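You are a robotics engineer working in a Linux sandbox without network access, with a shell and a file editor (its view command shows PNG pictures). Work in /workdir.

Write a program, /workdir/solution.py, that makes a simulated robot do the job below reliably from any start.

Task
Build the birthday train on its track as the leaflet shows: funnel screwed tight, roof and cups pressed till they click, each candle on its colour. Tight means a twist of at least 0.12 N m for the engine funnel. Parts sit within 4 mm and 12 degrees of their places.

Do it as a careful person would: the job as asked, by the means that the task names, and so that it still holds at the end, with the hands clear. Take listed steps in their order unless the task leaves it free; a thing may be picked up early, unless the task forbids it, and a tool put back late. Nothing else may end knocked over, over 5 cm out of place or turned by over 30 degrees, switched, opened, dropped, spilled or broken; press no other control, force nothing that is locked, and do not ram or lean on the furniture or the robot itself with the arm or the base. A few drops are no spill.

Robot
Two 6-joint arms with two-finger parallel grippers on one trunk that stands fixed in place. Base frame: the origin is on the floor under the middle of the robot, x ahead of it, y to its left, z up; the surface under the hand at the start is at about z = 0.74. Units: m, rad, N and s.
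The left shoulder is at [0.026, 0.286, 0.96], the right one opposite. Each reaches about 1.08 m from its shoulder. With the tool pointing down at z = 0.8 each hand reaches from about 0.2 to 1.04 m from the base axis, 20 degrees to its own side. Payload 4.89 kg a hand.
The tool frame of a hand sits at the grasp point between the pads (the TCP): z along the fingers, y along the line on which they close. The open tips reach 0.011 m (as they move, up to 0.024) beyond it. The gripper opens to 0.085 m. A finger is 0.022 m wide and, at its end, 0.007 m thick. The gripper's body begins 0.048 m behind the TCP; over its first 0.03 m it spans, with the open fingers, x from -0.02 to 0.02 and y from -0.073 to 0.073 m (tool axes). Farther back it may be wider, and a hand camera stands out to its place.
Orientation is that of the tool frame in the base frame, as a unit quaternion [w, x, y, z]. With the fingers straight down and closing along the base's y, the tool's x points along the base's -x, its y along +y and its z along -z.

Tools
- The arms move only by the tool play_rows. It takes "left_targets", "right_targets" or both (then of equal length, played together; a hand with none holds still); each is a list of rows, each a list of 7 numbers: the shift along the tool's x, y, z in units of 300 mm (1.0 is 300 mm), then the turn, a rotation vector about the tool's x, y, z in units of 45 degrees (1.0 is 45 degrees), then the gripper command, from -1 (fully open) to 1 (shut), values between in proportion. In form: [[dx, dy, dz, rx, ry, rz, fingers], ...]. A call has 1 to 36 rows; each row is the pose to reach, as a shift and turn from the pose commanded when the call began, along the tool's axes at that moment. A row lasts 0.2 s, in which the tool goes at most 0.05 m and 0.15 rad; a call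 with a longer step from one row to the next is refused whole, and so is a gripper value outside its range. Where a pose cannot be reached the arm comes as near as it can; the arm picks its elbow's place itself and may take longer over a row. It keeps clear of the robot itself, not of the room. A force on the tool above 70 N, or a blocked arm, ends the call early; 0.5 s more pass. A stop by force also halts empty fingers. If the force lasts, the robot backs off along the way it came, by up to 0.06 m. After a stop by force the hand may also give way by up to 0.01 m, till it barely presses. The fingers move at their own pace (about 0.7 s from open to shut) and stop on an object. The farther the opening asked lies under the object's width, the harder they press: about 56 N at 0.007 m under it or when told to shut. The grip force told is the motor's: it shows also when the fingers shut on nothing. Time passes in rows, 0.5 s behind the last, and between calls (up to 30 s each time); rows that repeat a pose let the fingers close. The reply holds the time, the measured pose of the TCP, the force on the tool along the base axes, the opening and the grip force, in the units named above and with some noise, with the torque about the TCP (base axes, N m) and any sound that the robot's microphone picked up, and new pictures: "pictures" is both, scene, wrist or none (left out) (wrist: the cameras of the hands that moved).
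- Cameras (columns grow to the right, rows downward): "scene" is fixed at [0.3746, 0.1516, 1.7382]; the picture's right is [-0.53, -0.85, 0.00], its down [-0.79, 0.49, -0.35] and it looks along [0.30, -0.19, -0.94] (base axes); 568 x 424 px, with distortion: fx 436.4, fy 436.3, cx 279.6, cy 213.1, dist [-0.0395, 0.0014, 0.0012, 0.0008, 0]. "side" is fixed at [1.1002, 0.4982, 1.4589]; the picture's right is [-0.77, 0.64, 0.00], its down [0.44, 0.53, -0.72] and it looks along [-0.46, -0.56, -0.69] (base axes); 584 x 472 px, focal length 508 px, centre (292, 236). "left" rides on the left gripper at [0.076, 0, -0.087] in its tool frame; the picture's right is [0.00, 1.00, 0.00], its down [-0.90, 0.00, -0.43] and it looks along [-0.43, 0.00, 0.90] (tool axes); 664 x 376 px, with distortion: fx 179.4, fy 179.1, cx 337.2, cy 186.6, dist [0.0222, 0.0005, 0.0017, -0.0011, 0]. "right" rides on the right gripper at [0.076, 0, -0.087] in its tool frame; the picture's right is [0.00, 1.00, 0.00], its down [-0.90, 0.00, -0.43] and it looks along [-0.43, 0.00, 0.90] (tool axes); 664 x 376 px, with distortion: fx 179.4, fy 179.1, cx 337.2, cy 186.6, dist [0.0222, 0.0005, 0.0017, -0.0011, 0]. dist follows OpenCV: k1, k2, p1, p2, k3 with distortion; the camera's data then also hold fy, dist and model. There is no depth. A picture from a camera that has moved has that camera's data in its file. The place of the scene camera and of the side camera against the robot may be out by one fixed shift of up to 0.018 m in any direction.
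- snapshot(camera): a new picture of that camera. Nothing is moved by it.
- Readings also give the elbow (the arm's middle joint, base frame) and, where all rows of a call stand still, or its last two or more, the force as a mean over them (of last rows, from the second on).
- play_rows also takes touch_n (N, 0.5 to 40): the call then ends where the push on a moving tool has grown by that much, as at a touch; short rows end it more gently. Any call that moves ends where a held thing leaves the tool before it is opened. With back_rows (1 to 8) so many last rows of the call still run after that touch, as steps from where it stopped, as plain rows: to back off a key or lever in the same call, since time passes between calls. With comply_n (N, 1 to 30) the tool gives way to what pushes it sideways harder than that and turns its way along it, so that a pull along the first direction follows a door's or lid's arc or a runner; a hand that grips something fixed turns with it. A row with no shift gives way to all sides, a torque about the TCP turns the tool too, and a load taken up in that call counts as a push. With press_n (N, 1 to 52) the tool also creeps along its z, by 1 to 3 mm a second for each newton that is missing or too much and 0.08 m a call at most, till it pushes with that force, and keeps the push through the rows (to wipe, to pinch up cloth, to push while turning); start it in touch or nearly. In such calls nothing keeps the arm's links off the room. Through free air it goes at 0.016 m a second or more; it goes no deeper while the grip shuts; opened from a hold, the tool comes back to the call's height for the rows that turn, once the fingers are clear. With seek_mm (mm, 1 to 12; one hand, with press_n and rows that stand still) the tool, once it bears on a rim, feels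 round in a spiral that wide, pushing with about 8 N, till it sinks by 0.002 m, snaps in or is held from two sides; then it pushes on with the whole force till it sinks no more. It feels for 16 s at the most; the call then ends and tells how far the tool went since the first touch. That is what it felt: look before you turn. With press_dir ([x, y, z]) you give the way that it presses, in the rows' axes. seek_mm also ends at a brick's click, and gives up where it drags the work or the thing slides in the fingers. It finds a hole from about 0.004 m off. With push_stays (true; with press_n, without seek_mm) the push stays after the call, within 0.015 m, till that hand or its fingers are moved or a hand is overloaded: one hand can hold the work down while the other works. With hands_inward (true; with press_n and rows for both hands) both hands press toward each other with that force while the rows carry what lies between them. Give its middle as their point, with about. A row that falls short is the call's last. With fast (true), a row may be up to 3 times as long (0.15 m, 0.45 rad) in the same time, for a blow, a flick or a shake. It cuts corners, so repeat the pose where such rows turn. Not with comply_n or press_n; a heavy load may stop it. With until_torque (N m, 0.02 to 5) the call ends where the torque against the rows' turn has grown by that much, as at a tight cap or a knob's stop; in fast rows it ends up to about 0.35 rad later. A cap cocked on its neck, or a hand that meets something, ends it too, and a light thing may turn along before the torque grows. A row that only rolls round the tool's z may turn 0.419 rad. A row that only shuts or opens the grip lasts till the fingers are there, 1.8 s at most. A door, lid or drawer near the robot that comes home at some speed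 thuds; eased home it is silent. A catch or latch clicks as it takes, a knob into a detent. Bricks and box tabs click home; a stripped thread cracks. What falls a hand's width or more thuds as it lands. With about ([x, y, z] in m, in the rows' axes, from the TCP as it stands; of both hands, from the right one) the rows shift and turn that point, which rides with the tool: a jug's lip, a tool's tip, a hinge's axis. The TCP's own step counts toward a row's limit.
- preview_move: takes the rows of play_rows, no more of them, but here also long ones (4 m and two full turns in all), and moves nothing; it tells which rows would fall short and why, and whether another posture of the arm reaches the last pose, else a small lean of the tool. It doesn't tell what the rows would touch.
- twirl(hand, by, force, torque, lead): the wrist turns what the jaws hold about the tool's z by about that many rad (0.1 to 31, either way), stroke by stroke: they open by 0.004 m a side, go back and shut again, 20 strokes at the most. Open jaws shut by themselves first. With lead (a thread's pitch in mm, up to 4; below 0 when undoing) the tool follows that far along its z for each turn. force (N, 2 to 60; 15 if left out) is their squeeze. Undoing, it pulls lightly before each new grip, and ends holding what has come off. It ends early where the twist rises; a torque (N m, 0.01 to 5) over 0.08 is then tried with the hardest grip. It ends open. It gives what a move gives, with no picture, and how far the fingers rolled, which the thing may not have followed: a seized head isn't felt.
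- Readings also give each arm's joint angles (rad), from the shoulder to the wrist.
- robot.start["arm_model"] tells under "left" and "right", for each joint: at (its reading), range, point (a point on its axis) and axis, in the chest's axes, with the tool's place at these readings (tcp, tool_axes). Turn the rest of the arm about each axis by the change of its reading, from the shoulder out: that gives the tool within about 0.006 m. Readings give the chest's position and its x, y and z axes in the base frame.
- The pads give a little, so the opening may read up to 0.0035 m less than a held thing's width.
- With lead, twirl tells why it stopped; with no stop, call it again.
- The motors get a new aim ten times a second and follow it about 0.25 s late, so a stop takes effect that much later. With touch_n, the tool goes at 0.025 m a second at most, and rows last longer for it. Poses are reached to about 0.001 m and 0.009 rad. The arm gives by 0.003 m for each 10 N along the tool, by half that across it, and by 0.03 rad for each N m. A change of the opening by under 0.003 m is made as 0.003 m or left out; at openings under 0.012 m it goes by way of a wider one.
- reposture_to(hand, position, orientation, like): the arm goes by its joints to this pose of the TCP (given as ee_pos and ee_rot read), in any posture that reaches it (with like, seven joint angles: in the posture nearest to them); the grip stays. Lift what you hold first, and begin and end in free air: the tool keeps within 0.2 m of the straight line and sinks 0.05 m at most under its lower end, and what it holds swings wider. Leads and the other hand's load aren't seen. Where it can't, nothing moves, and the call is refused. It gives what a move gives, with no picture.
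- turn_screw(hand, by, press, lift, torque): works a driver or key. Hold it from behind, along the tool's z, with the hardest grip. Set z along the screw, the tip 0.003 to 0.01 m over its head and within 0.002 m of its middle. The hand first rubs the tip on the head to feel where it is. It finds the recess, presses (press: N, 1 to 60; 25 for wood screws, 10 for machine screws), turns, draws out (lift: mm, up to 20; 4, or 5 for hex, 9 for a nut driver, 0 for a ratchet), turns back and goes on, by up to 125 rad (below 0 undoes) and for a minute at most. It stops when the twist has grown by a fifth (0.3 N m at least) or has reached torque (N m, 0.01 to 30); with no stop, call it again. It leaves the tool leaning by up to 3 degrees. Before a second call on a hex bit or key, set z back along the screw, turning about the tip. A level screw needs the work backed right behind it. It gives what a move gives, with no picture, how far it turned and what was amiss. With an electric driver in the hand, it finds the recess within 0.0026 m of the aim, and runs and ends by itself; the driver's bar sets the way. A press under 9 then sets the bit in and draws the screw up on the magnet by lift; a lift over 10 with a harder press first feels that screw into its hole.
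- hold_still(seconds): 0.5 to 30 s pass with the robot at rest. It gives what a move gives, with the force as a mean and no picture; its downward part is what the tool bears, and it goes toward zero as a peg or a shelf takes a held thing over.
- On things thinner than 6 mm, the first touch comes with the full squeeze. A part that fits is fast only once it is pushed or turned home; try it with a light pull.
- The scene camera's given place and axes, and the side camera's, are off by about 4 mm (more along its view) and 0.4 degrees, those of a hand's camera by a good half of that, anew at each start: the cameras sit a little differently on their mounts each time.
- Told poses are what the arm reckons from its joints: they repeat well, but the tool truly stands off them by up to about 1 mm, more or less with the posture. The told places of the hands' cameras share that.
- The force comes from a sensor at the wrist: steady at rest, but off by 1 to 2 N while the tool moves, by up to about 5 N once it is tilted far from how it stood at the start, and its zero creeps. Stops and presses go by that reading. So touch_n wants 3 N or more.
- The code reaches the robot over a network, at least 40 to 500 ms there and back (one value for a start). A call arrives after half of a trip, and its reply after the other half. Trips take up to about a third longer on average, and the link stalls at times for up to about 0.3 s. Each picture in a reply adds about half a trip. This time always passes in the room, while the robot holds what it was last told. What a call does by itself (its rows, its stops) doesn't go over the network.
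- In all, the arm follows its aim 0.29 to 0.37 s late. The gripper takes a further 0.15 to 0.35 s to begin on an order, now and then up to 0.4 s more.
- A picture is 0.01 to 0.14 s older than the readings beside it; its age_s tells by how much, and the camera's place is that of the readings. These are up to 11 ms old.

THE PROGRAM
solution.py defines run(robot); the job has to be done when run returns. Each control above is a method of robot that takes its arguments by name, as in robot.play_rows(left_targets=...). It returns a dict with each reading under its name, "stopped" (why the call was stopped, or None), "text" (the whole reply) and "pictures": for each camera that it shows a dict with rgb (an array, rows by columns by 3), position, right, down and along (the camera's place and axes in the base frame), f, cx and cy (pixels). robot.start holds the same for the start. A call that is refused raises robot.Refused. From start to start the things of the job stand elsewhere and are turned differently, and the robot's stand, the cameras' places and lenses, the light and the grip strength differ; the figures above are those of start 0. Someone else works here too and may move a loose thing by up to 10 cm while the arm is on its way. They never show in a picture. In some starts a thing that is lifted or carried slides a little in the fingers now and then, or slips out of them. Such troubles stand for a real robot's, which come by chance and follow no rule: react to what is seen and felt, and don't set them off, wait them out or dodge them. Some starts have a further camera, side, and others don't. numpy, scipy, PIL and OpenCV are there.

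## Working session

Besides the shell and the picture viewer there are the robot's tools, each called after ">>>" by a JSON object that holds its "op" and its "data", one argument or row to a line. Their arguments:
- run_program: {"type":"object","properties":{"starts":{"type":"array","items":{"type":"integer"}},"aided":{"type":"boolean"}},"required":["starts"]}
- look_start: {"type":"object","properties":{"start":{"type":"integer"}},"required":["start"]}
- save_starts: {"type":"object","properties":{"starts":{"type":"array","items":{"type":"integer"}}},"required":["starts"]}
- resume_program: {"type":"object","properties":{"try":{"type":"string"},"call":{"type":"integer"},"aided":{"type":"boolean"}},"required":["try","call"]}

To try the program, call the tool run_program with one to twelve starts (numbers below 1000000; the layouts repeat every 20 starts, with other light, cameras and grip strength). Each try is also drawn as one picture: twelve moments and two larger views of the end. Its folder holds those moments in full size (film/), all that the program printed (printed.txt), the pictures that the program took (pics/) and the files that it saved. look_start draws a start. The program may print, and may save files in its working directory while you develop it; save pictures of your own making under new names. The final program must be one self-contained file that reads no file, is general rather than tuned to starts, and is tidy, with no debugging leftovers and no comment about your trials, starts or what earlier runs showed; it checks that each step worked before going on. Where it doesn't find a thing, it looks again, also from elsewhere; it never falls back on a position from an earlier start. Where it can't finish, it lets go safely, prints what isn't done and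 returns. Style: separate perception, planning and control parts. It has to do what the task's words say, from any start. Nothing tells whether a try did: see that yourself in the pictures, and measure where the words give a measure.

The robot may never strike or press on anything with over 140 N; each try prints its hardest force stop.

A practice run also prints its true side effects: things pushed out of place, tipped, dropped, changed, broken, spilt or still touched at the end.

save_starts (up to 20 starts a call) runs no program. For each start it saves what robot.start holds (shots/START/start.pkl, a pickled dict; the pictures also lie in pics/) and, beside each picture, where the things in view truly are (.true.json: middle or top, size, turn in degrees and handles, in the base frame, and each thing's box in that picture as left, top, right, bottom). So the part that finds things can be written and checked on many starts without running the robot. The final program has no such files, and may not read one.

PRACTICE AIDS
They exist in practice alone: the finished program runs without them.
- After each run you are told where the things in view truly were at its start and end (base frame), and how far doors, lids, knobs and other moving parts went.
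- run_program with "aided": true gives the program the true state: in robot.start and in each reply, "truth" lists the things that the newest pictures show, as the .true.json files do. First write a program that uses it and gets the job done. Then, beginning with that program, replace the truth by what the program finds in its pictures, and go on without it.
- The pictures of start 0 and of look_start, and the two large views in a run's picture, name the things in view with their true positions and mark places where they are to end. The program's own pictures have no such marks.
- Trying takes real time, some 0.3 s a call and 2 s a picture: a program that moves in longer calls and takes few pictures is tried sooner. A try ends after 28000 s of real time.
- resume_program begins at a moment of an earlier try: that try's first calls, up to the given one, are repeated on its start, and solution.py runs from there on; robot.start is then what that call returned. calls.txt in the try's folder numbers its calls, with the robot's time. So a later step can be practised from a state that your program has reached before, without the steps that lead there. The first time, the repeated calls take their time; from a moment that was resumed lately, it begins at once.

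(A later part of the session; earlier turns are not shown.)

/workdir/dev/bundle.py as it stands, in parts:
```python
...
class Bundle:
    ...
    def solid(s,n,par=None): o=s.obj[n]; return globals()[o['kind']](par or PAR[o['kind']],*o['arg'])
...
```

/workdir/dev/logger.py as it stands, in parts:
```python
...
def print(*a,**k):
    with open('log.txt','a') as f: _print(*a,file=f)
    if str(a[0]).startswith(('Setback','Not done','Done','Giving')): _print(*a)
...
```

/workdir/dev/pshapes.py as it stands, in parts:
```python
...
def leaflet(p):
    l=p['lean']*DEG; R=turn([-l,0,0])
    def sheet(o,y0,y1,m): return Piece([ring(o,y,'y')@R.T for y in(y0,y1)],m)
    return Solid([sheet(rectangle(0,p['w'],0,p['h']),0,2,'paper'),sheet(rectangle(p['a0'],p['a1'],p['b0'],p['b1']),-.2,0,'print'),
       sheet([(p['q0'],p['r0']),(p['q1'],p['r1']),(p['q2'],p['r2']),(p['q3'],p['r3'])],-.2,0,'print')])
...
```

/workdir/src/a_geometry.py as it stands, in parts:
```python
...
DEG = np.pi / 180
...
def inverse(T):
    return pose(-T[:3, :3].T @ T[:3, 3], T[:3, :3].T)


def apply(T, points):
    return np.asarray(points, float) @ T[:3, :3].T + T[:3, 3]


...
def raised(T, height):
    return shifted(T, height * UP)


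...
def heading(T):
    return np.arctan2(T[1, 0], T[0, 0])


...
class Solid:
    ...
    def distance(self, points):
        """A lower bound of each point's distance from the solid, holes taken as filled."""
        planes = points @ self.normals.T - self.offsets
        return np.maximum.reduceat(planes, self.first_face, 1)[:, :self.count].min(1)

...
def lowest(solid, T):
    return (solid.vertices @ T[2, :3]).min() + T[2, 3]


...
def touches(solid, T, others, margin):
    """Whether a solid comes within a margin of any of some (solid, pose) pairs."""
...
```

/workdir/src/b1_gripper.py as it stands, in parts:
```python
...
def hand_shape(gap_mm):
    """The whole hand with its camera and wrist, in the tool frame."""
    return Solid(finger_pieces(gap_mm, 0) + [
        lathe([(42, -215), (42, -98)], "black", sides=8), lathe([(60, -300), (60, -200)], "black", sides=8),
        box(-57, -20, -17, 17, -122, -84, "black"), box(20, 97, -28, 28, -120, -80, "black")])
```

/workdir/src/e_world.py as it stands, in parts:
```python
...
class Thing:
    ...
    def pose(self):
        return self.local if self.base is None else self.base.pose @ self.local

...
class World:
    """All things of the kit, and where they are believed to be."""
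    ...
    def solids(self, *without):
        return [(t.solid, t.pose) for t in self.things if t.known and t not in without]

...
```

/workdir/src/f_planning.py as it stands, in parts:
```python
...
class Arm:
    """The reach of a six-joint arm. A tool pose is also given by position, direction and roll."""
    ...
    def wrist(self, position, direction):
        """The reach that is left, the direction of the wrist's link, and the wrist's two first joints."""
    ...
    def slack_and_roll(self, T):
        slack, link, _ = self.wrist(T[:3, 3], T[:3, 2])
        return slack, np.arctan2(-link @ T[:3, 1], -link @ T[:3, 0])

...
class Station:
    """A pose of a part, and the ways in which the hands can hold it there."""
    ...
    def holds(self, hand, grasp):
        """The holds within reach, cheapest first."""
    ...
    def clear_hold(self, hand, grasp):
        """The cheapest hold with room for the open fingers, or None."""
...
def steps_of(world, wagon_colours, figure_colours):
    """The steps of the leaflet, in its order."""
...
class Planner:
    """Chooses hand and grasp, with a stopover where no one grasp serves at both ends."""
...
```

>>> {"op": "run_program", "data": {
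  "starts": [10,12,14,15,16,17]
}}

```text
start 10: the program ran to its end; ended at 821 s after 325 calls; force stops 0; side effects: none; picture: runs/017_start10/film.png
truly, at the start (base frame, m): train track middle [0.746, 0.017, 0.759], turned -90.0 degrees; engine chassis middle [0.623, 0.122, 0.774], turned -95.0 degrees; engine boiler middle [0.773, 0.319, 0.758], turned 52.0 degrees; engine cab middle [0.759, 0.426, 0.76], turned -11.0 degrees; train wagon middle [0.497, -0.333, 0.754], turned 34.0 degrees; birthday candle middle [0.684, -0.314, 0.78], turned -101.0 degrees; train wagon middle [0.445, 0.134, 0.754], turned -91.0 degrees; birthday candle middle [0.602, -0.299, 0.78], turned -101.0 degrees; train wagon middle [0.587, -0.038, 0.754], turned -55.0 degrees; birthday candle middle [0.725, -0.322, 0.78], turned -101.0 degrees; train wagon middle [0.439, 0.019, 0.754], turned -75.0 degrees; birthday candle middle [0.643, -0.307, 0.78], turned -101.0 degrees; sun figure middle [0.909, 0.366, 0.791], turned -119.0 degrees; number figure middle [0.878, 0.309, 0.791], turned -119.0 degrees; engine funnel middle [0.52, 0.41, 0.754], turned -121.0 degrees; cab roof middle [0.504, 0.275, 0.747], turned -32.0 degrees
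truly, at the end (base frame, m): train track middle [0.746, 0.017, 0.759], turned -90.0 degrees; engine chassis middle [0.731, 0.18, 0.785], turned -90.0 degrees; engine boiler middle [0.731, 0.198, 0.791], turned -90.0 degrees; engine cab middle [0.73, 0.147, 0.793], turned 0.0 degrees; train wagon middle [0.73, 0.078, 0.765], turned -90.0 degrees; birthday candle middle [0.73, 0.078, 0.807], turned -67.0 degrees; train wagon middle [0.729, -0.003, 0.765], turned -90.0 degrees; birthday candle middle [0.729, -0.002, 0.807], turned -74.0 degrees; train wagon middle [0.729, -0.083, 0.765], turned -90.0 degrees; birthday candle middle [0.729, -0.083, 0.807], turned -88.0 degrees; train wagon middle [0.731, -0.164, 0.765], turned -89.0 degrees; birthday candle middle [0.731, -0.164, 0.807], turned -89.0 degrees; sun figure middle [0.785, 0.13, 0.797], turned 91.0 degrees; number figure middle [0.785, -0.055, 0.797], turned -90.0 degrees; engine funnel middle [0.73, 0.201, 0.817], turned -175.0 degrees; cab roof middle [0.731, 0.147, 0.821], turned 1.0 degrees
Done: the train is built

start 12: the program ran to its end; ended at 100 s after 33 calls; force stops 0; side effects: none; picture: runs/017_start12/film.png
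truly, at the start (base frame, m): train track middle [0.796, -0.132, 0.759], turned -90.0 degrees; engine chassis middle [0.615, 0.003, 0.774], turned -86.0 degrees; engine boiler middle [0.639, 0.169, 0.758], turned -65.0 degrees; engine cab middle [0.936, 0.184, 0.76], turned -162.0 degrees; train wagon middle [0.671, -0.15, 0.754], turned -87.0 degrees; birthday candle middle [0.822, -0.483, 0.78], turned -116.0 degrees; train wagon middle [0.512, -0.101, 0.754], turned 156.0 degrees; birthday candle middle [0.747, -0.446, 0.78], turned -116.0 degrees; train wagon middle [0.42, -0.338, 0.754], turned 136.0 degrees; birthday candle middle [0.86, -0.501, 0.78], turned -116.0 degrees; train wagon middle [0.431, 0.113, 0.754], turned -59.0 degrees; birthday candle middle [0.784, -0.464, 0.78], turned -116.0 degrees; sun figure middle [0.763, 0.261, 0.791], turned -127.0 degrees; number figure middle [0.723, 0.209, 0.791], turned -127.0 degrees; engine funnel middle [0.545, 0.061, 0.754], turned 8.0 degrees; cab roof middle [0.561, 0.232, 0.747], turned -143.0 degrees
truly, at the end (base frame, m): train track middle [0.796, -0.132, 0.759], turned -90.0 degrees; engine chassis middle [0.59, 0.068, 0.774], turned -91.0 degrees; engine boiler middle [0.639, 0.169, 0.758], turned -65.0 degrees; engine cab middle [0.936, 0.184, 0.76], turned -162.0 degrees; train wagon middle [0.671, -0.15, 0.754], turned -87.0 degrees; birthday candle middle [0.822, -0.483, 0.78], turned -116.0 degrees; train wagon middle [0.512, -0.101, 0.754], turned 156.0 degrees; birthday candle middle [0.747, -0.446, 0.78], turned -116.0 degrees; train wagon middle [0.42, -0.338, 0.754], turned 136.0 degrees; birthday candle middle [0.86, -0.501, 0.78], turned -116.0 degrees; train wagon middle [0.431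, 0.113, 0.754], turned -59.0 degrees; birthday candle middle [0.784, -0.464, 0.78], turned -116.0 degrees; sun figure middle [0.763, 0.261, 0.791], turned -127.0 degrees; number figure middle [0.723, 0.209, 0.791], turned -127.0 degrees; engine funnel middle [0.545, 0.061, 0.754], turned 8.0 degrees; cab roof middle [0.561, 0.232, 0.747], turned -143.0 degrees
Setback: no grasp brings the chassis to its place
Setback: no grasp brings the chassis to its place
Setback: no grasp brings the chassis to its place
Setback: no grasp brings the chassis to its place
Setback: no grasp brings the chassis to its place
Setback: no grasp brings the chassis to its place
Giving up: too many setbacks
Not done: chassis, cab, boiler, funnel, roof, pink wagon, teal wagon, yellow wagon, purple wagon, cup 1, cup 2, cup 3, cup 4, pink candle, teal candle, yellow candle, purple candle, number, sun

start 14: the program ran to its end; ended at 792 s after 355 calls; force stops 0; side effects: none; picture: runs/017_start14/film.png
truly, at the start (base frame, m): train track middle [0.89, -0.158, 0.759], turned -91.0 degrees; engine chassis middle [0.792, 0.357, 0.774], turned -130.0 degrees; engine boiler middle [0.564, 0.181, 0.758], turned -106.0 degrees; engine cab middle [0.648, 0.194, 0.76], turned 108.0 degrees; train wagon middle [1.082, -0.406, 0.754], turned 21.0 degrees; birthday candle middle [0.811, -0.446, 0.78], turned -91.0 degrees; train wagon middle [0.584, -0.08, 0.754], turned -4.0 degrees; birthday candle middle [0.727, -0.445, 0.78], turned -91.0 degrees; train wagon middle [0.676, -0.273, 0.754], turned -84.0 degrees; birthday candle middle [0.853, -0.446, 0.78], turned -91.0 degrees; train wagon middle [0.721, -0.02, 0.754], turned 10.0 degrees; birthday candle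 middle [0.769, -0.445, 0.78], turned -91.0 degrees; sun figure middle [0.909, 0.21, 0.791], turned -77.0 degrees; number figure middle [0.924, 0.147, 0.791], turned -77.0 degrees; engine funnel middle [0.772, 0.171, 0.754], turned 47.0 degrees; cab roof middle [0.897, 0.305, 0.747], turned -97.0 degrees
truly, at the end (base frame, m): train track middle [0.89, -0.158, 0.759], turned -91.0 degrees; engine chassis middle [0.876, 0.006, 0.785], turned -90.0 degrees; engine boiler middle [0.876, 0.024, 0.791], turned -90.0 degrees; engine cab middle [0.876, -0.026, 0.793], turned 90.0 degrees; train wagon middle [0.874, -0.096, 0.765], turned -91.0 degrees; birthday candle middle [0.874, -0.097, 0.807], turned -62.0 degrees; train wagon middle [0.874, -0.176, 0.765], turned -90.0 degrees; birthday candle middle [0.874, -0.176, 0.807], turned -75.0 degrees; train wagon middle [0.873, -0.256, 0.765], turned -91.0 degrees; birthday candle middle [0.873, -0.256, 0.807], turned -82.0 degrees; train wagon middle [0.872, -0.337, 0.765], turned -91.0 degrees; birthday candle middle [0.873, -0.337, 0.807], turned -76.0 degrees; sun figure middle [0.93, -0.046, 0.797], turned -91.0 degrees; number figure middle [0.928, -0.23, 0.797], turned -91.0 degrees; engine funnel middle [0.876, 0.027, 0.817], turned 21.0 degrees; cab roof middle [0.876, -0.027, 0.821], turned 0.0 degrees
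Done: the train is built

start 15: the program ran to its end; ended at 830 s after 351 calls; force stops 0; side effects: none; picture: runs/017_start15/film.png
truly, at the start (base frame, m): train track middle [0.746, -0.133, 0.759], turned -90.0 degrees; engine chassis middle [0.572, 0.319, 0.774], turned 131.0 degrees; engine boiler middle [0.5, 0.081, 0.758], turned 165.0 degrees; engine cab middle [0.541, -0.002, 0.76], turned 114.0 degrees; train wagon middle [0.479, -0.211, 0.754], turned 122.0 degrees; birthday candle middle [0.692, -0.437, 0.78], turned -70.0 degrees; train wagon middle [0.627, 0.161, 0.754], turned 91.0 degrees; birthday candle middle [0.613, -0.466, 0.78], turned -70.0 degrees; train wagon middle [0.593, -0.314, 0.754], turned 102.0 degrees; birthday candle middle [0.732, -0.423, 0.78], turned -70.0 degrees; train wagon middle [0.636, -0.113, 0.754], turned 74.0 degrees; birthday candle middle [0.653, -0.452, 0.78], turned -70.0 degrees; sun figure middle [0.726, 0.25, 0.791], turned -105.0 degrees; number figure middle [0.709, 0.187, 0.791], turned -105.0 degrees; engine funnel middle [0.541, 0.178, 0.754], turned 35.0 degrees; cab roof middle [0.474, -0.08, 0.747], turned -55.0 degrees
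truly, at the end (base frame, m): train track middle [0.746, -0.133, 0.759], turned -90.0 degrees; engine chassis middle [0.73, 0.029, 0.785], turned -90.0 degrees; engine boiler middle [0.73, 0.048, 0.791], turned -90.0 degrees; engine cab middle [0.73, -0.003, 0.793], turned 90.0 degrees; train wagon middle [0.73, -0.073, 0.765], turned -91.0 degrees; birthday candle middle [0.73, -0.073, 0.807], turned -44.0 degrees; train wagon middle [0.729, -0.154, 0.765], turned -90.0 degrees; birthday candle middle [0.729, -0.154, 0.807], turned -39.0 degrees; train wagon middle [0.729, -0.234, 0.765], turned -90.0 degrees; birthday candle middle [0.729, -0.234, 0.807], turned -59.0 degrees; train wagon middle [0.729, -0.314, 0.765], turned -90.0 degrees; birthday candle middle [0.728, -0.314, 0.807], turned -59.0 degrees; sun figure middle [0.785, -0.02, 0.797], turned 90.0 degrees; number figure middle [0.785, -0.205, 0.797], turned -90.0 degrees; engine funnel middle [0.73, 0.051, 0.817], turned 14.0 degrees; cab roof middle [0.731, -0.003, 0.821], turned -90.0 degrees
Done: the train is built

start 16: the program ran to its end; ended at 808 s after 322 calls; force stops 0; side effects: none; picture: runs/017_start16/film.png
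truly, at the start (base frame, m): train track middle [0.763, -0.055, 0.759], turned -91.0 degrees; engine chassis middle [0.642, 0.191, 0.774], turned -83.0 degrees; engine boiler middle [0.594, 0.357, 0.758], turned 174.0 degrees; engine cab middle [0.703, 0.337, 0.76], turned 152.0 degrees; train wagon middle [0.65, -0.053, 0.754], turned -105.0 degrees; birthday candle middle [0.819, -0.376, 0.78], turned -83.0 degrees; train wagon middle [0.51, -0.135, 0.754], turned -66.0 degrees; birthday candle middle [0.736, -0.386, 0.78], turned -83.0 degrees; train wagon middle [0.779, -0.51, 0.754], turned 6.0 degrees; birthday candle middle [0.861, -0.371, 0.78], turned -83.0 degrees; train wagon middle [0.419, 0.11, 0.754], turned -148.0 degrees; birthday candle middle [0.778, -0.381, 0.78], turned -83.0 degrees; sun figure middle [0.886, 0.314, 0.791], turned -126.0 degrees; number figure middle [0.848, 0.261, 0.791], turned -126.0 degrees; engine funnel middle [0.724, 0.274, 0.754], turned -25.0 degrees; cab roof middle [0.476, 0.239, 0.747], turned 93.0 degrees
truly, at the end (base frame, m): train track middle [0.763, -0.055, 0.759], turned -91.0 degrees; engine chassis middle [0.751, 0.108, 0.785], turned -91.0 degrees; engine boiler middle [0.752, 0.127, 0.791], turned -91.0 degrees; engine cab middle [0.751, 0.076, 0.793], turned 179.0 degrees; train wagon middle [0.749, 0.005, 0.765], turned -92.0 degrees; birthday candle middle [0.749, 0.005, 0.807], turned -52.0 degrees; train wagon middle [0.747, -0.076, 0.765], turned -91.0 degrees; birthday candle middle [0.747, -0.076, 0.807], turned -68.0 degrees; train wagon middle [0.744, -0.157, 0.765], turned -91.0 degrees; birthday candle middle [0.744, -0.157, 0.807], turned -76.0 degrees; train wagon middle [0.744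, -0.236, 0.765], turned -90.0 degrees; birthday candle middle [0.744, -0.237, 0.807], turned -84.0 degrees; sun figure middle [0.805, 0.058, 0.797], turned 89.0 degrees; number figure middle [0.801, -0.128, 0.797], turned -91.0 degrees; engine funnel middle [0.751, 0.13, 0.817], turned -47.0 degrees; cab roof middle [0.751, 0.076, 0.821], turned 90.0 degrees
Done: the train is built

start 17: the program ran to its end; ended at 187 s after 69 calls; force stops 0; side effects: none; picture: runs/017_start17/film.png
truly, at the start (base frame, m): train track middle [0.787, -0.031, 0.759], turned -92.0 degrees; engine chassis middle [0.414, 0.062, 0.774], turned 143.0 degrees; engine boiler middle [0.991, 0.306, 0.758], turned 46.0 degrees; engine cab middle [0.592, 0.35, 0.76], turned -141.0 degrees; train wagon middle [0.669, -0.073, 0.754], turned -85.0 degrees; birthday candle middle [0.745, -0.363, 0.78], turned -87.0 degrees; train wagon middle [0.623, 0.059, 0.754], turned 28.0 degrees; birthday candle middle [0.661, -0.367, 0.78], turned -87.0 degrees; train wagon middle [0.631, -0.456, 0.754], turned 18.0 degrees; birthday candle middle [0.787, -0.361, 0.78], turned -87.0 degrees; train wagon middle [0.682, 0.285, 0.754], turned -135.0 degrees; birthday candle middle [0.703, -0.365, 0.78], turned -87.0 degrees; sun figure middle [0.835, 0.372, 0.791], turned -91.0 degrees; number figure middle [0.834, 0.307, 0.791], turned -91.0 degrees; engine funnel middle [0.546, 0.154, 0.754], turned -79.0 degrees; cab roof middle [0.666, 0.191, 0.747], turned 18.0 degrees
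truly, at the end (base frame, m): train track middle [0.787, -0.031, 0.759], turned -92.0 degrees; engine chassis middle [0.777, 0.132, 0.785], turned -92.0 degrees; engine boiler middle [0.991, 0.306, 0.758], turned 46.0 degrees; engine cab middle [0.776, 0.099, 0.793], turned 179.0 degrees; train wagon middle [0.669, -0.073, 0.754], turned -85.0 degrees; birthday candle middle [0.745, -0.363, 0.78], turned -87.0 degrees; train wagon middle [0.623, 0.059, 0.754], turned 28.0 degrees; birthday candle middle [0.661, -0.367, 0.78], turned -87.0 degrees; train wagon middle [0.631, -0.456, 0.754], turned 18.0 degrees; birthday candle middle [0.787, -0.361, 0.78], turned -87.0 degrees; train wagon middle [0.682, 0.285, 0.754], turned -135.0 degrees; birthday candle middle [0.703, -0.365, 0.78], turned -87.0 degrees; sun figure middle [0.835, 0.372, 0.791], turned -91.0 degrees; number figure middle [0.834, 0.307, 0.791], turned -91.0 degrees; engine funnel middle [0.546, 0.154, 0.754], turned -79.0 degrees; cab roof middle [0.666, 0.191, 0.747], turned 18.0 degrees
Setback: the chassis slipped out of the fingers
Setback: no grasp brings the boiler to its place
Setback: no grasp brings the boiler to its place
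Setback: no grasp brings the boiler to its place
Setback: no grasp brings the boiler to its place
Setback: no grasp brings the boiler to its place
Setback: no grasp brings the boiler to its place
Giving up: too many setbacks
Not done: boiler, funnel, roof, pink wagon, teal wagon, yellow wagon, purple wagon, cup 1, cup 2, cup 3, cup 4, pink candle, teal candle, yellow candle, purple candle, number, sun
```

```bash
cd /workdir; head -20 runs/017_start12/log.txt | cut -c1-200; head -32 runs/017_start17/log.txt | cut -c1-200; grep -h "final\|Setback" runs/017_start1[0456]/log.txt | cut -c1-130; grep -h STOPOVER runs/017*/log.txt; python - <<'E'
import cv2,glob,numpy as np
a=[cv2.imread(sorted(glob.glob(f'/workdir/runs/017_start{s}/film/*.png'))[-1]) for s in (12,17)]
p=[cv2.imread(sorted(glob.glob(f'/workdir/runs/017_start{s}/pics/*.png'))[-1]) for s in (12,17)]
print([x.shape for x in a+p])
cv2.imwrite('/workdir/view/a.png',np.vstack([np.hstack([cv2.resize(x,(800,500)) for x in a]),np.hstack([cv2.resize(x,(800,453)) for x in p])]))
E
```

```text
SURVEY missing []
CAL right teal wagon m0.81(2.08 -0.56 -0.09)(0.01 0.00 0.90) (-0.38 0.25 -0.01)(-0.10 0.19 0.13)
CAL left purple wagon m0.89(2.40 1.96 0.55)(0.02 0.02 0.34) (2.56 1.63 -1.95)(-0.23 0.00 -0.05)
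LEAF [('pink', 'teal', 'yellow', 'purple'), ('orange', 'green')] m0.89(-2.16 -0.06 2.45)(0.97 -0.18 0.73)
  t 64.0 cpu 17 call 22
-- chassis seen True m0.82 *m0.82(-0.46 -0.26 0.21)(0.06 0.06 -0.55) m0.51 (0.590 0.068 0.740)
Setback: no grasp brings the chassis to its place
  SETBACK call 25 t 70.7 [('left', None, '(0.617 0.003 0.840)', 0.0651, 0.065), ('right', None, '(0.421 -0.520 1.071)', 0.0851, 0.085)] 
  search missing []
Setback: no grasp brings the chassis to its place
  SETBACK call 28 t 78.3 [('left', None, '(0.615 0.056 0.916)', 0.0851, 0.085), ('right', None, '(0.421 -0.520 1.071)', 0.0851, 0.085)] 
  search missing []
Setback: no grasp brings the chassis to its place
  SETBACK call 29 t 82.4 [('left', None, '(0.616 0.056 0.916)', 0.0851, 0.085), ('right', None, '(0.421 -0.520 1.071)', 0.0851, 0.085)] 
  search missing []
Setback: no grasp brings the chassis to its place
  SETBACK call 30 t 86.6 [('left', None, '(0.616 0.056 0.916)', 0.0851, 0.085), ('right', None, '(0.421 -0.520 1.071)', 0.0851, 0.085)] 
  search missing []
Setback: no grasp brings the chassis to its place
  SETBACK call 31 t 90.6 [('left', None, '(0.616 0.056 0.917)', 0.0851, 0.085), ('right', None, '(0.421 -0.520 1.071)', 0.0851, 0.085)] 
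SURVEY missing []
CAL right pink wagon m0.84(1.68 5.05 -0.06)(-0.03 -0.04 -0.37) (1.26 1.27 -1.76)(-0.27 0.13 0.03)
CAL left teal wagon m0.87(0.72 3.94 0.08)(-0.05 0.03 1.41) (1.58 -1.52 -1.19)(-0.20 0.33 -0.24)
LEAF [('pink', 'teal', 'yellow', 'purple'), ('orange', 'green')] m0.90(-1.89 -1.84 1.22)(0.78 -0.06 0.82)
  t 72.3 cpu 18 call 22
-- chassis seen True m0.82 *m0.82(0.21 -0.78 -0.10)(-0.08 0.14 -0.07) m0.39 (0.478 -0.009 0.740)
-- chassis seen True m0.84 *m0.84(0.01 -0.30 -0.40)(-0.23 0.05 0.25) m0.56 (0.477 -0.009 0.740)
  grip left y tilt 0 gap 46.8 F (-0.2 0.1 0.3) N 52.9 
Setback: the chassis slipped out of the fingers
  SETBACK call 32 t 96.9 [('left', 'chassis', '(0.538 0.036 0.827)', 0.0381, 0.038), ('right', None, '(0.422 -0.521 1.071)', 0.0851, 0.085)] stopped in row 7 (left hand): the held thing left the tool;
  search missing []
-- chassis seen True *m0.86(-0.10 0.43 0.04)(-0.13 0.07 0.02) m0.86 m0.54 (0.481 0.031 0.740)
  grip left y tilt 0 gap 46.8 F (-0.1 -0.2 0.1) N 53.4 
  inhand *m0.83(0.18 0.26 -0.16)(0.20 0.08 -0.15) m0.83(0.25 0.26 -0.32)(0.24 0.02 -0.16) gap 46.8
  target True m0.93(-0.44 2.42 0.17)(-0.04 0.02 -0.05)
  felt (-0.45 -0.71 -0.36)(0.01 -0.36 0.06) F (-0.4 0.0 0.9) M [-0.04, -0.05, 0.01] gap 46.8 stopped in row 8 (left hand): touch
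  placed chassis m0.77  (0.73 -0.15 0.28)(0.44 0.13 -0.17) (62.6 0.1)
  t 134.7 cpu 24 call 48
-- cab seen True *m0.92(0.10 0.57 0.30)(-0.11 0.11 0.82) m0.92 (0.592 0.350 0.740)
  grip left y tilt 0 gap 33.9 F (-0.3 0.2 0.1) N 53.4 
  inhand *m0.88(0.09 0.28 -0.29)(0.19 0.05 -0.14) m0.88(0.24 0.18 -0.51)(0.69 0.08 -0.09) gap 33.9
  target True m0.85(-0.08 -0.71 0.04)(-0.07 -0.13 0.06)
  felt (-0.25 0.36 -0.51)(0.12 -0.03 0.13) F (0.0 0.4 0.4) M [-0.07, -0.03, 0.01] gap 33.9 stopped in row 24 (left hand): touch
  placed cab m0.87  (0.05 -0.68 1.01)(-0.08 -0.02 0.87) 
  t 165.4 cpu 26 call 61
Setback: no grasp brings the boiler to its place
  SETBACK call 61 t 165.4 [('left', None, '(0.776 0.100 0.857)', 0.0423, 0.042), ('right', None, '(0.422 -0.521 1.071)', 0.0851, 0.085)] 
  search missing []
Setback: no grasp brings the boiler to its place
  SETBACK call 64 t 171.4 [('left', None, '(0.951 0.311 0.918)', 0.0851, 0.085), ('right', None, '(0.422 -0.521 1.071)', 0.0851, 0.085)] 
  search missing []
Setback: no grasp brings the boiler to its place
  final chassis m0.71  (0.94 0.30 -0.24)(0.39 -0.20 0.31) (63.1 0.5)
  final pink wagon m0.63  (-0.47 -0.03 -0.23)(0.18 -0.79 -0.36) (163.7 0.0)
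  final teal wagon m0.64  (0.63 -1.01 -0.79)(0.35 0.40 -0.03) (244.5 -0.9)
  final yellow wagon m0.70  (1.70 -1.10 -0.99)(0.58 -0.28 0.28) (325.8 -1.0)
  final purple wagon m0.55  (1.55 0.62 -0.59)(-0.61 0.43 0.23) (405.4 0.5)
  final pink candle m0.69  (-0.32 -0.15 1.08)(0.39 0.77 0.65) 
  final teal candle m0.64  (-0.43 -0.19 0.95)(-0.04 0.29 -0.61) 
  final yellow candle m0.66  (-0.28 -0.36 0.34)(-0.51 1.46 1.39) 
  final purple candle m0.71  (0.74 0.07 -0.05)(0.49 -0.02 -0.75) 
  final number m0.55  (2.06 -0.25 -1.36)(-0.35 0.40 -0.38) 
  final sun m0.87  (-0.91 0.07 -0.76)(0.26 0.38 0.92) 
  final chassis m0.64  (-0.14 0.38 -0.38)(0.32 -0.41 0.56) (62.1 0.6)
  final pink wagon m0.63  (-0.74 -0.33 0.40)(0.96 -0.15 -0.65) (163.3 -0.1)
  final teal wagon m0.67  (-1.61 0.47 0.73)(0.60 -0.51 0.89) (242.5 0.6)
  final yellow wagon m0.69  (-1.58 0.69 0.87)(0.60 -0.20 -0.48) (322.5 0.8)
  final purple wagon m0.58  (-1.04 1.09 0.47)(0.64 1.38 0.11) (402.6 1.2)
  final pink candle m0.60  (0.27 -0.08 1.33)(-0.31 -0.46 -0.56) 
  final teal candle m0.68  (0.34 0.18 0.52)(-0.02 -0.37 -0.03) 
  final yellow candle m0.62  (0.51 -0.10 0.45)(0.03 0.69 -0.41) 
  final purple candle m0.53  (-0.12 -0.89 -0.07)(-3.00 0.09 0.40) 
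  final number m0.51  (0.12 -0.22 -1.38)(-0.43 -0.57 -0.37) 
  final sun m0.85  (-0.13 0.21 -0.59)(-0.37 -0.14 -0.15) 
  final chassis m0.74  (1.13 0.09 -0.04)(0.21 -0.08 0.26) (63.2 0.2)
  final pink wagon m0.69  (0.28 -0.08 -0.29)(0.58 0.49 -0.49) (164.2 0.1)
  final teal wagon m0.67  (1.93 -0.93 -0.48)(0.72 -0.36 0.06) (246.0 -0.7)
  final yellow wagon m0.77  (2.24 -1.14 -0.75)(0.65 0.14 -0.06) (326.2 -1.0)
  final purple wagon m0.59  (1.74 -1.15 -0.42)(0.34 0.92 -0.16) (405.5 -1.1)
  final pink candle m0.71  (0.04 -0.30 1.31)(0.06 0.17 -0.36) 
  final teal candle m0.82  (-0.33 -0.06 0.50)(0.32 0.61 -1.31) 
  final yellow candle m0.56  (0.70 -0.06 0.03)(-0.44 1.52 0.18) 
  final purple candle m0.66  (0.19 -0.61 0.00)(0.62 0.80 0.36) 
  final number m0.64  (1.59 -0.26 -1.45)(0.42 -0.17 -0.18) 
  final sun m0.91  (-0.42 0.33 -0.62)(0.27 0.10 -0.13) 
  final chassis m0.73  (0.91 0.61 -0.08)(0.55 0.10 0.51) (62.8 0.9)
  final pink wagon m0.61  (1.10 0.77 0.12)(0.35 0.13 -0.83) (165.1 0.9)
  final teal wagon m0.67  (2.14 -0.13 -0.13)(0.54 -0.29 -0.28) (246.2 -0.0)
  final yellow wagon m0.78  (2.91 -1.04 -0.30)(0.56 -0.06 0.24) (326.9 -0.9)
  final purple wagon m0.66  (1.41 0.89 0.20)(0.21 0.86 1.15) (405.2 0.9)
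  final pink candle m0.70  (-0.35 -0.67 1.21)(0.48 0.63 0.51) 
  final teal candle m0.77  (-0.53 0.09 0.70)(0.39 1.21 -0.47) 
  final yellow candle m0.75  (0.07 -0.47 0.96)(0.12 -0.04 0.98) 
  final purple candle m0.83  (0.90 -0.27 0.66)(-0.09 0.36 -1.24) 
  final number m0.63  (0.78 -0.33 -0.56)(0.07 -0.16 -0.42) 
  final sun m0.93  (-1.51 -0.21 -0.59)(0.29 0.61 0.38) 
  grip right y tilt 30 gap 46.8 F (0.4 0.7 -0.1) N 44.5 STOPOVER
  grip left y tilt 10 gap 8.0 F (0.2 0.4 -0.5) N 46.0 STOPOVER
  grip left y tilt 20 gap 46.8 F (-0.1 0.5 1.6) N 48.1 STOPOVER
[(400, 640, 3), (400, 640, 3), (376, 664, 3), (376, 664, 3)]
```

View /workdir/view/a.png

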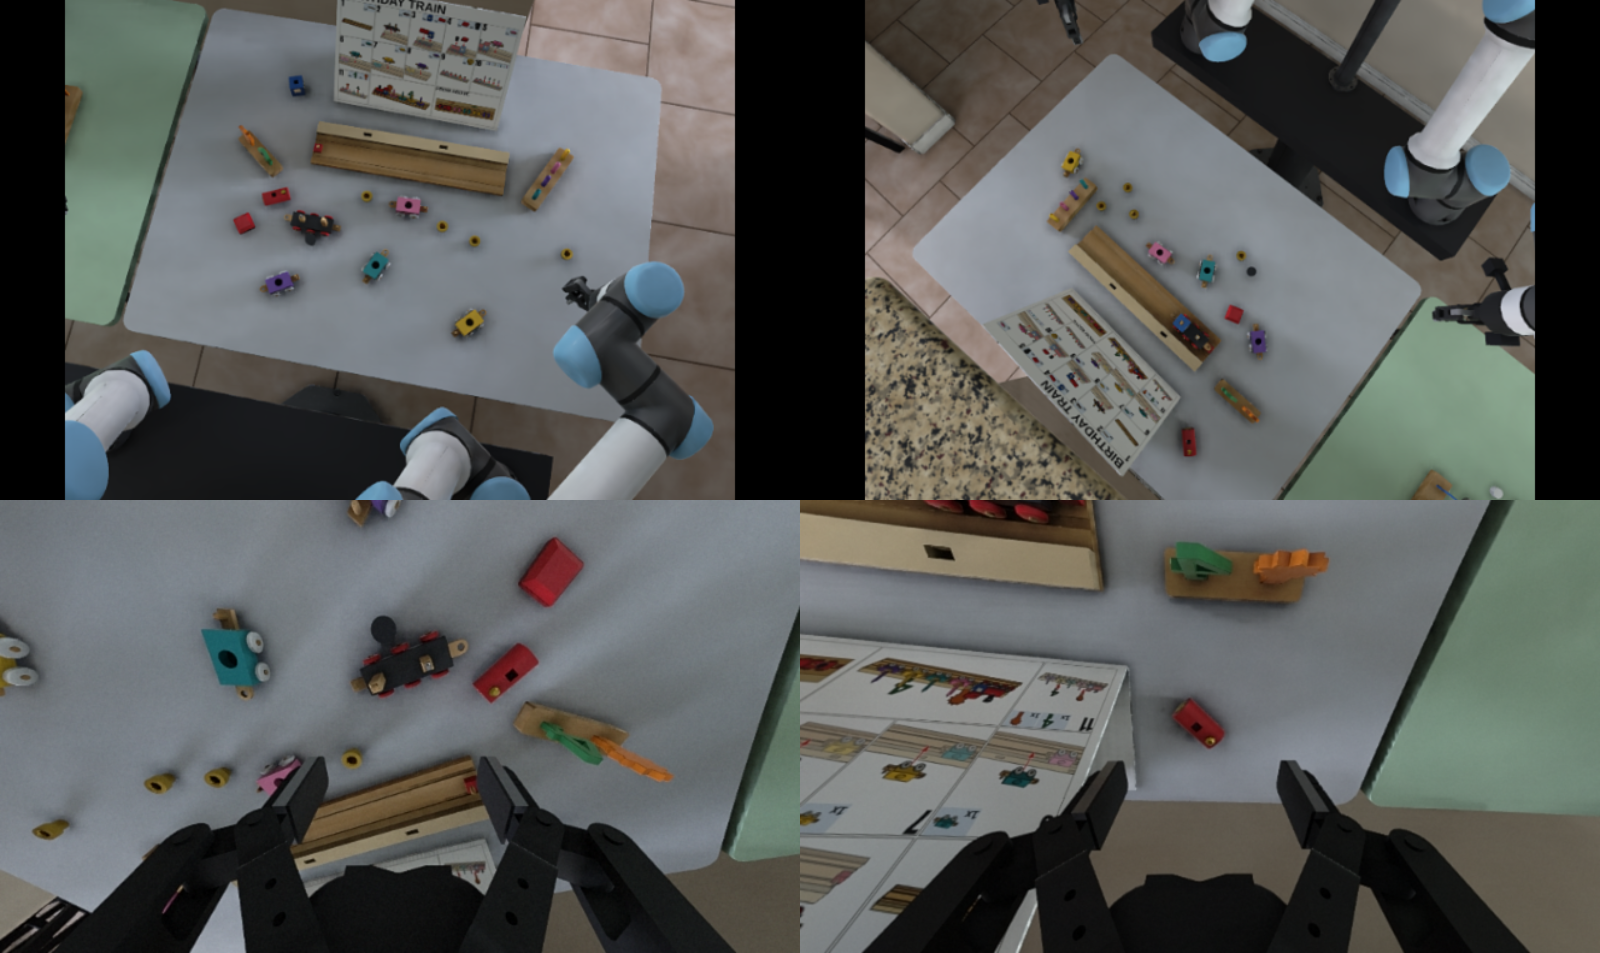

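```bash
cd /workdir; export OMP_NUM_THREADS=1; grep -h -m2 -- "-- chassis" runs/016_start12/log.txt runs/016_start11/log.txt | cut -c1-150; cat >> dev/dumps.py <<'E'
class FH:
    load=None
    def __init__(s,side,arm): s.side=side; s.arm=Arm.__new__(Arm); s.arm.__dict__.update(arm)
    def is_above(s,T): return False
def load_state(f):
    st=pickle.load(open(f,'rb')); w=World(); N={t.name:t for t in w.things}
    for n,(base,local,P,firm,built) in st['world'].items():
        t=N[n]; t.base,t.local,t.firm=N.get(base),local,firm
    H=[FH(s,h[0]) for s,h in zip(('left','right'),st['hands'])]
    return w,N,H,steps_of(w,*st['orders'])
tl=lambda T:round(np.degrees(np.arccos(np.clip(-T[2,2],-1,1))))
E
cat > dev/q7.py <<'E'
exec(open('/workdir/dev/dumps.py').read())
w,N,H,steps=load_state('runs/017_start17/state61.pkl'); P=Planner(w,H); t=N['boiler']; print(t.pose,heading(t.pose)/DEG, H[0].arm.__dict__)
src=Station(t,t.pose,w.solids(t),P.TAKING); print(src.lift)
for g in P.grasps(t.kind):
    tool=t.pose@g.tool
    if tl(tool)>70: continue
    sl,roll=H[0].arm.slack_and_roll(raised(tool,src.lift))
    a=H[0].arm; _,_,j=a.wrist(tool[:3,3],tool[:3,2])
    print(tl(tool),tool[:3,2].round(2),'slack %.3f roll %.2f'%(sl,roll),bool(src.holds(H[0],g)),bool(src.clear_hold(H[0],g)),[x.name for x in w.things if x is not t and touches(hand_shape(45),tool,[(x.solid,x.pose)],.002)],'joints',j[:,2].min().round(3),w.leaflet.solid.distance(apply(inverse(w.leaflet.pose),j)).round(3),'low %.3f'%lowest(hand_shape(45),tool))
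E
python dev/q7.py
```

```text
-- chassis seen True *m0.82(-0.53 -1.18 -0.39)(0.03 -0.07 0.06) m0.47 (0.591 -0.056 0.740)
-- chassis seen True *m0.79(-0.42 0.88 -0.23)(0.06 0.28 0.18) m0.50 (0.591 -0.055 0.739)
-- chassis seen True *m0.82(0.47 -0.71 -0.43)(0.09 -0.18 0.40) m0.51 (0.717 0.087 0.739)
-- chassis seen True *m0.85(0.78 -0.49 -0.75)(0.18 -0.15 0.15) m0.52 (0.711 0.087 0.739)
[[ 0.7068 -0.7074  0.      0.9895]
 [ 0.7074  0.7068  0.      0.3031]
 [-0.     -0.      1.      0.7392]
 [ 0.      0.      0.      1.    ]] 45.02728494922272 {'base': array([0.0599, 0.4201, 0.96  ]), 'span': np.float64(0.8170668877655881), 'offset': np.float64(-0.1339909414385472), 'link': np.float64(0.09996765600121606), 'hand_length': np.float64(0.2420330400052864)}
0.016
70 [ 0.66  0.66 -0.34] slack 0.048 roll 0.47 False False ['leaflet', 'chassis', 'cab'] joints 0.759 [0.144 0.126] low 0.696
70 [ 0.66  0.66 -0.34] slack 0.048 roll -2.67 False False ['leaflet', 'chassis', 'cab'] joints 0.759 [0.144 0.126] low 0.735
60 [ 0.61  0.61 -0.5 ] slack 0.067 roll 0.62 True False ['leaflet'] joints 0.813 [0.175 0.158] low 0.718
60 [ 0.61  0.61 -0.5 ] slack 0.067 roll -2.52 True False ['leaflet'] joints 0.813 [0.175 0.158] low 0.742
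50 [ 0.54  0.54 -0.64] slack 0.073 roll 0.72 True False ['leaflet'] joints 0.863 [0.194 0.181] low 0.742
50 [ 0.54  0.54 -0.64] slack 0.073 roll -2.42 True False ['leaflet'] joints 0.863 [0.194 0.181] low 0.742
40 [ 0.45  0.45 -0.77] slack 0.069 roll 0.77 True False ['leaflet'] joints 0.906 [0.203 0.194] low 0.743
40 [ 0.45  0.45 -0.77] slack 0.069 roll -2.37 True False ['leaflet'] joints 0.906 [0.203 0.194] low 0.743
30 [ 0.35  0.35 -0.87] slack 0.056 roll 0.80 True False ['leaflet'] joints 0.943 [0.205 0.199] low 0.744
30 [ 0.35  0.35 -0.87] slack 0.056 roll -2.34 True False ['leaflet'] joints 0.943 [0.205 0.199] low 0.744
20 [ 0.24  0.24 -0.94] slack 0.037 roll 0.80 True False ['leaflet'] joints 0.973 [0.199 0.198] low 0.745
20 [ 0.24  0.24 -0.94] slack 0.037 roll -2.34 True False ['leaflet'] joints 0.973 [0.199 0.198] low 0.745
10 [ 0.12  0.12 -0.98] slack 0.013 roll 0.79 True False ['leaflet'] joints 0.997 [0.187 0.19 ] low 0.747
10 [ 0.12  0.12 -0.98] slack 0.013 roll -2.35 True False ['leaflet'] joints 0.997 [0.187 0.19 ] low 0.747
0 [-0. -0. -1.] slack -0.015 roll 0.77 False False [] joints 1.013 [0.169 0.206] low 0.749
0 [-0. -0. -1.] slack -0.015 roll -2.38 False False [] joints 1.013 [0.169 0.206] low 0.749
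10 [-0.12 -0.12 -0.98] slack -0.045 roll 0.73 False False [] joints 1.022 [0.147 0.236] low 0.747
10 [-0.12 -0.12 -0.98] slack -0.045 roll -2.42 False False [] joints 1.022 [0.147 0.236] low 0.747
20 [-0.24 -0.24 -0.94] slack -0.077 roll 0.67 False False [] joints 1.024 [0.132 0.265] low 0.745
20 [-0.24 -0.24 -0.94] slack -0.077 roll -2.47 False False [] joints 1.024 [0.132 0.265] low 0.745
30 [-0.35 -0.35 -0.87] slack -0.109 roll 0.61 False False [] joints 1.019 [0.161 0.293] low 0.744
30 [-0.35 -0.35 -0.87] slack -0.109 roll -2.53 False False [] joints 1.019 [0.161 0.293] low 0.744
40 [-0.45 -0.45 -0.77] slack -0.142 roll 0.53 False False [] joints 1.008 [0.187 0.319] low 0.743
40 [-0.45 -0.45 -0.77] slack -0.142 roll -2.61 False False [] joints 1.008 [0.187 0.319] low 0.743
50 [-0.54 -0.54 -0.64] slack -0.175 roll 0.44 False False [] joints 0.99 [0.211 0.342] low 0.742
50 [-0.54 -0.54 -0.64] slack -0.175 roll -2.70 False False [] joints 0.99 [0.211 0.342] low 0.742
60 [-0.61 -0.61 -0.5 ] slack -0.208 roll 0.34 False False [] joints 0.965 [0.232 0.363] low 0.742
60 [-0.61 -0.61 -0.5 ] slack -0.208 roll -2.80 False False [] joints 0.965 [0.232 0.363] low 0.718
70 [-0.66 -0.66 -0.34] slack -0.239 roll 0.24 False False [] joints 0.934 [0.248 0.379] low 0.735
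70 [-0.66 -0.66 -0.34] slack -0.239 roll -2.91 False False [] joints 0.934 [0.248 0.379] low 0.696
```

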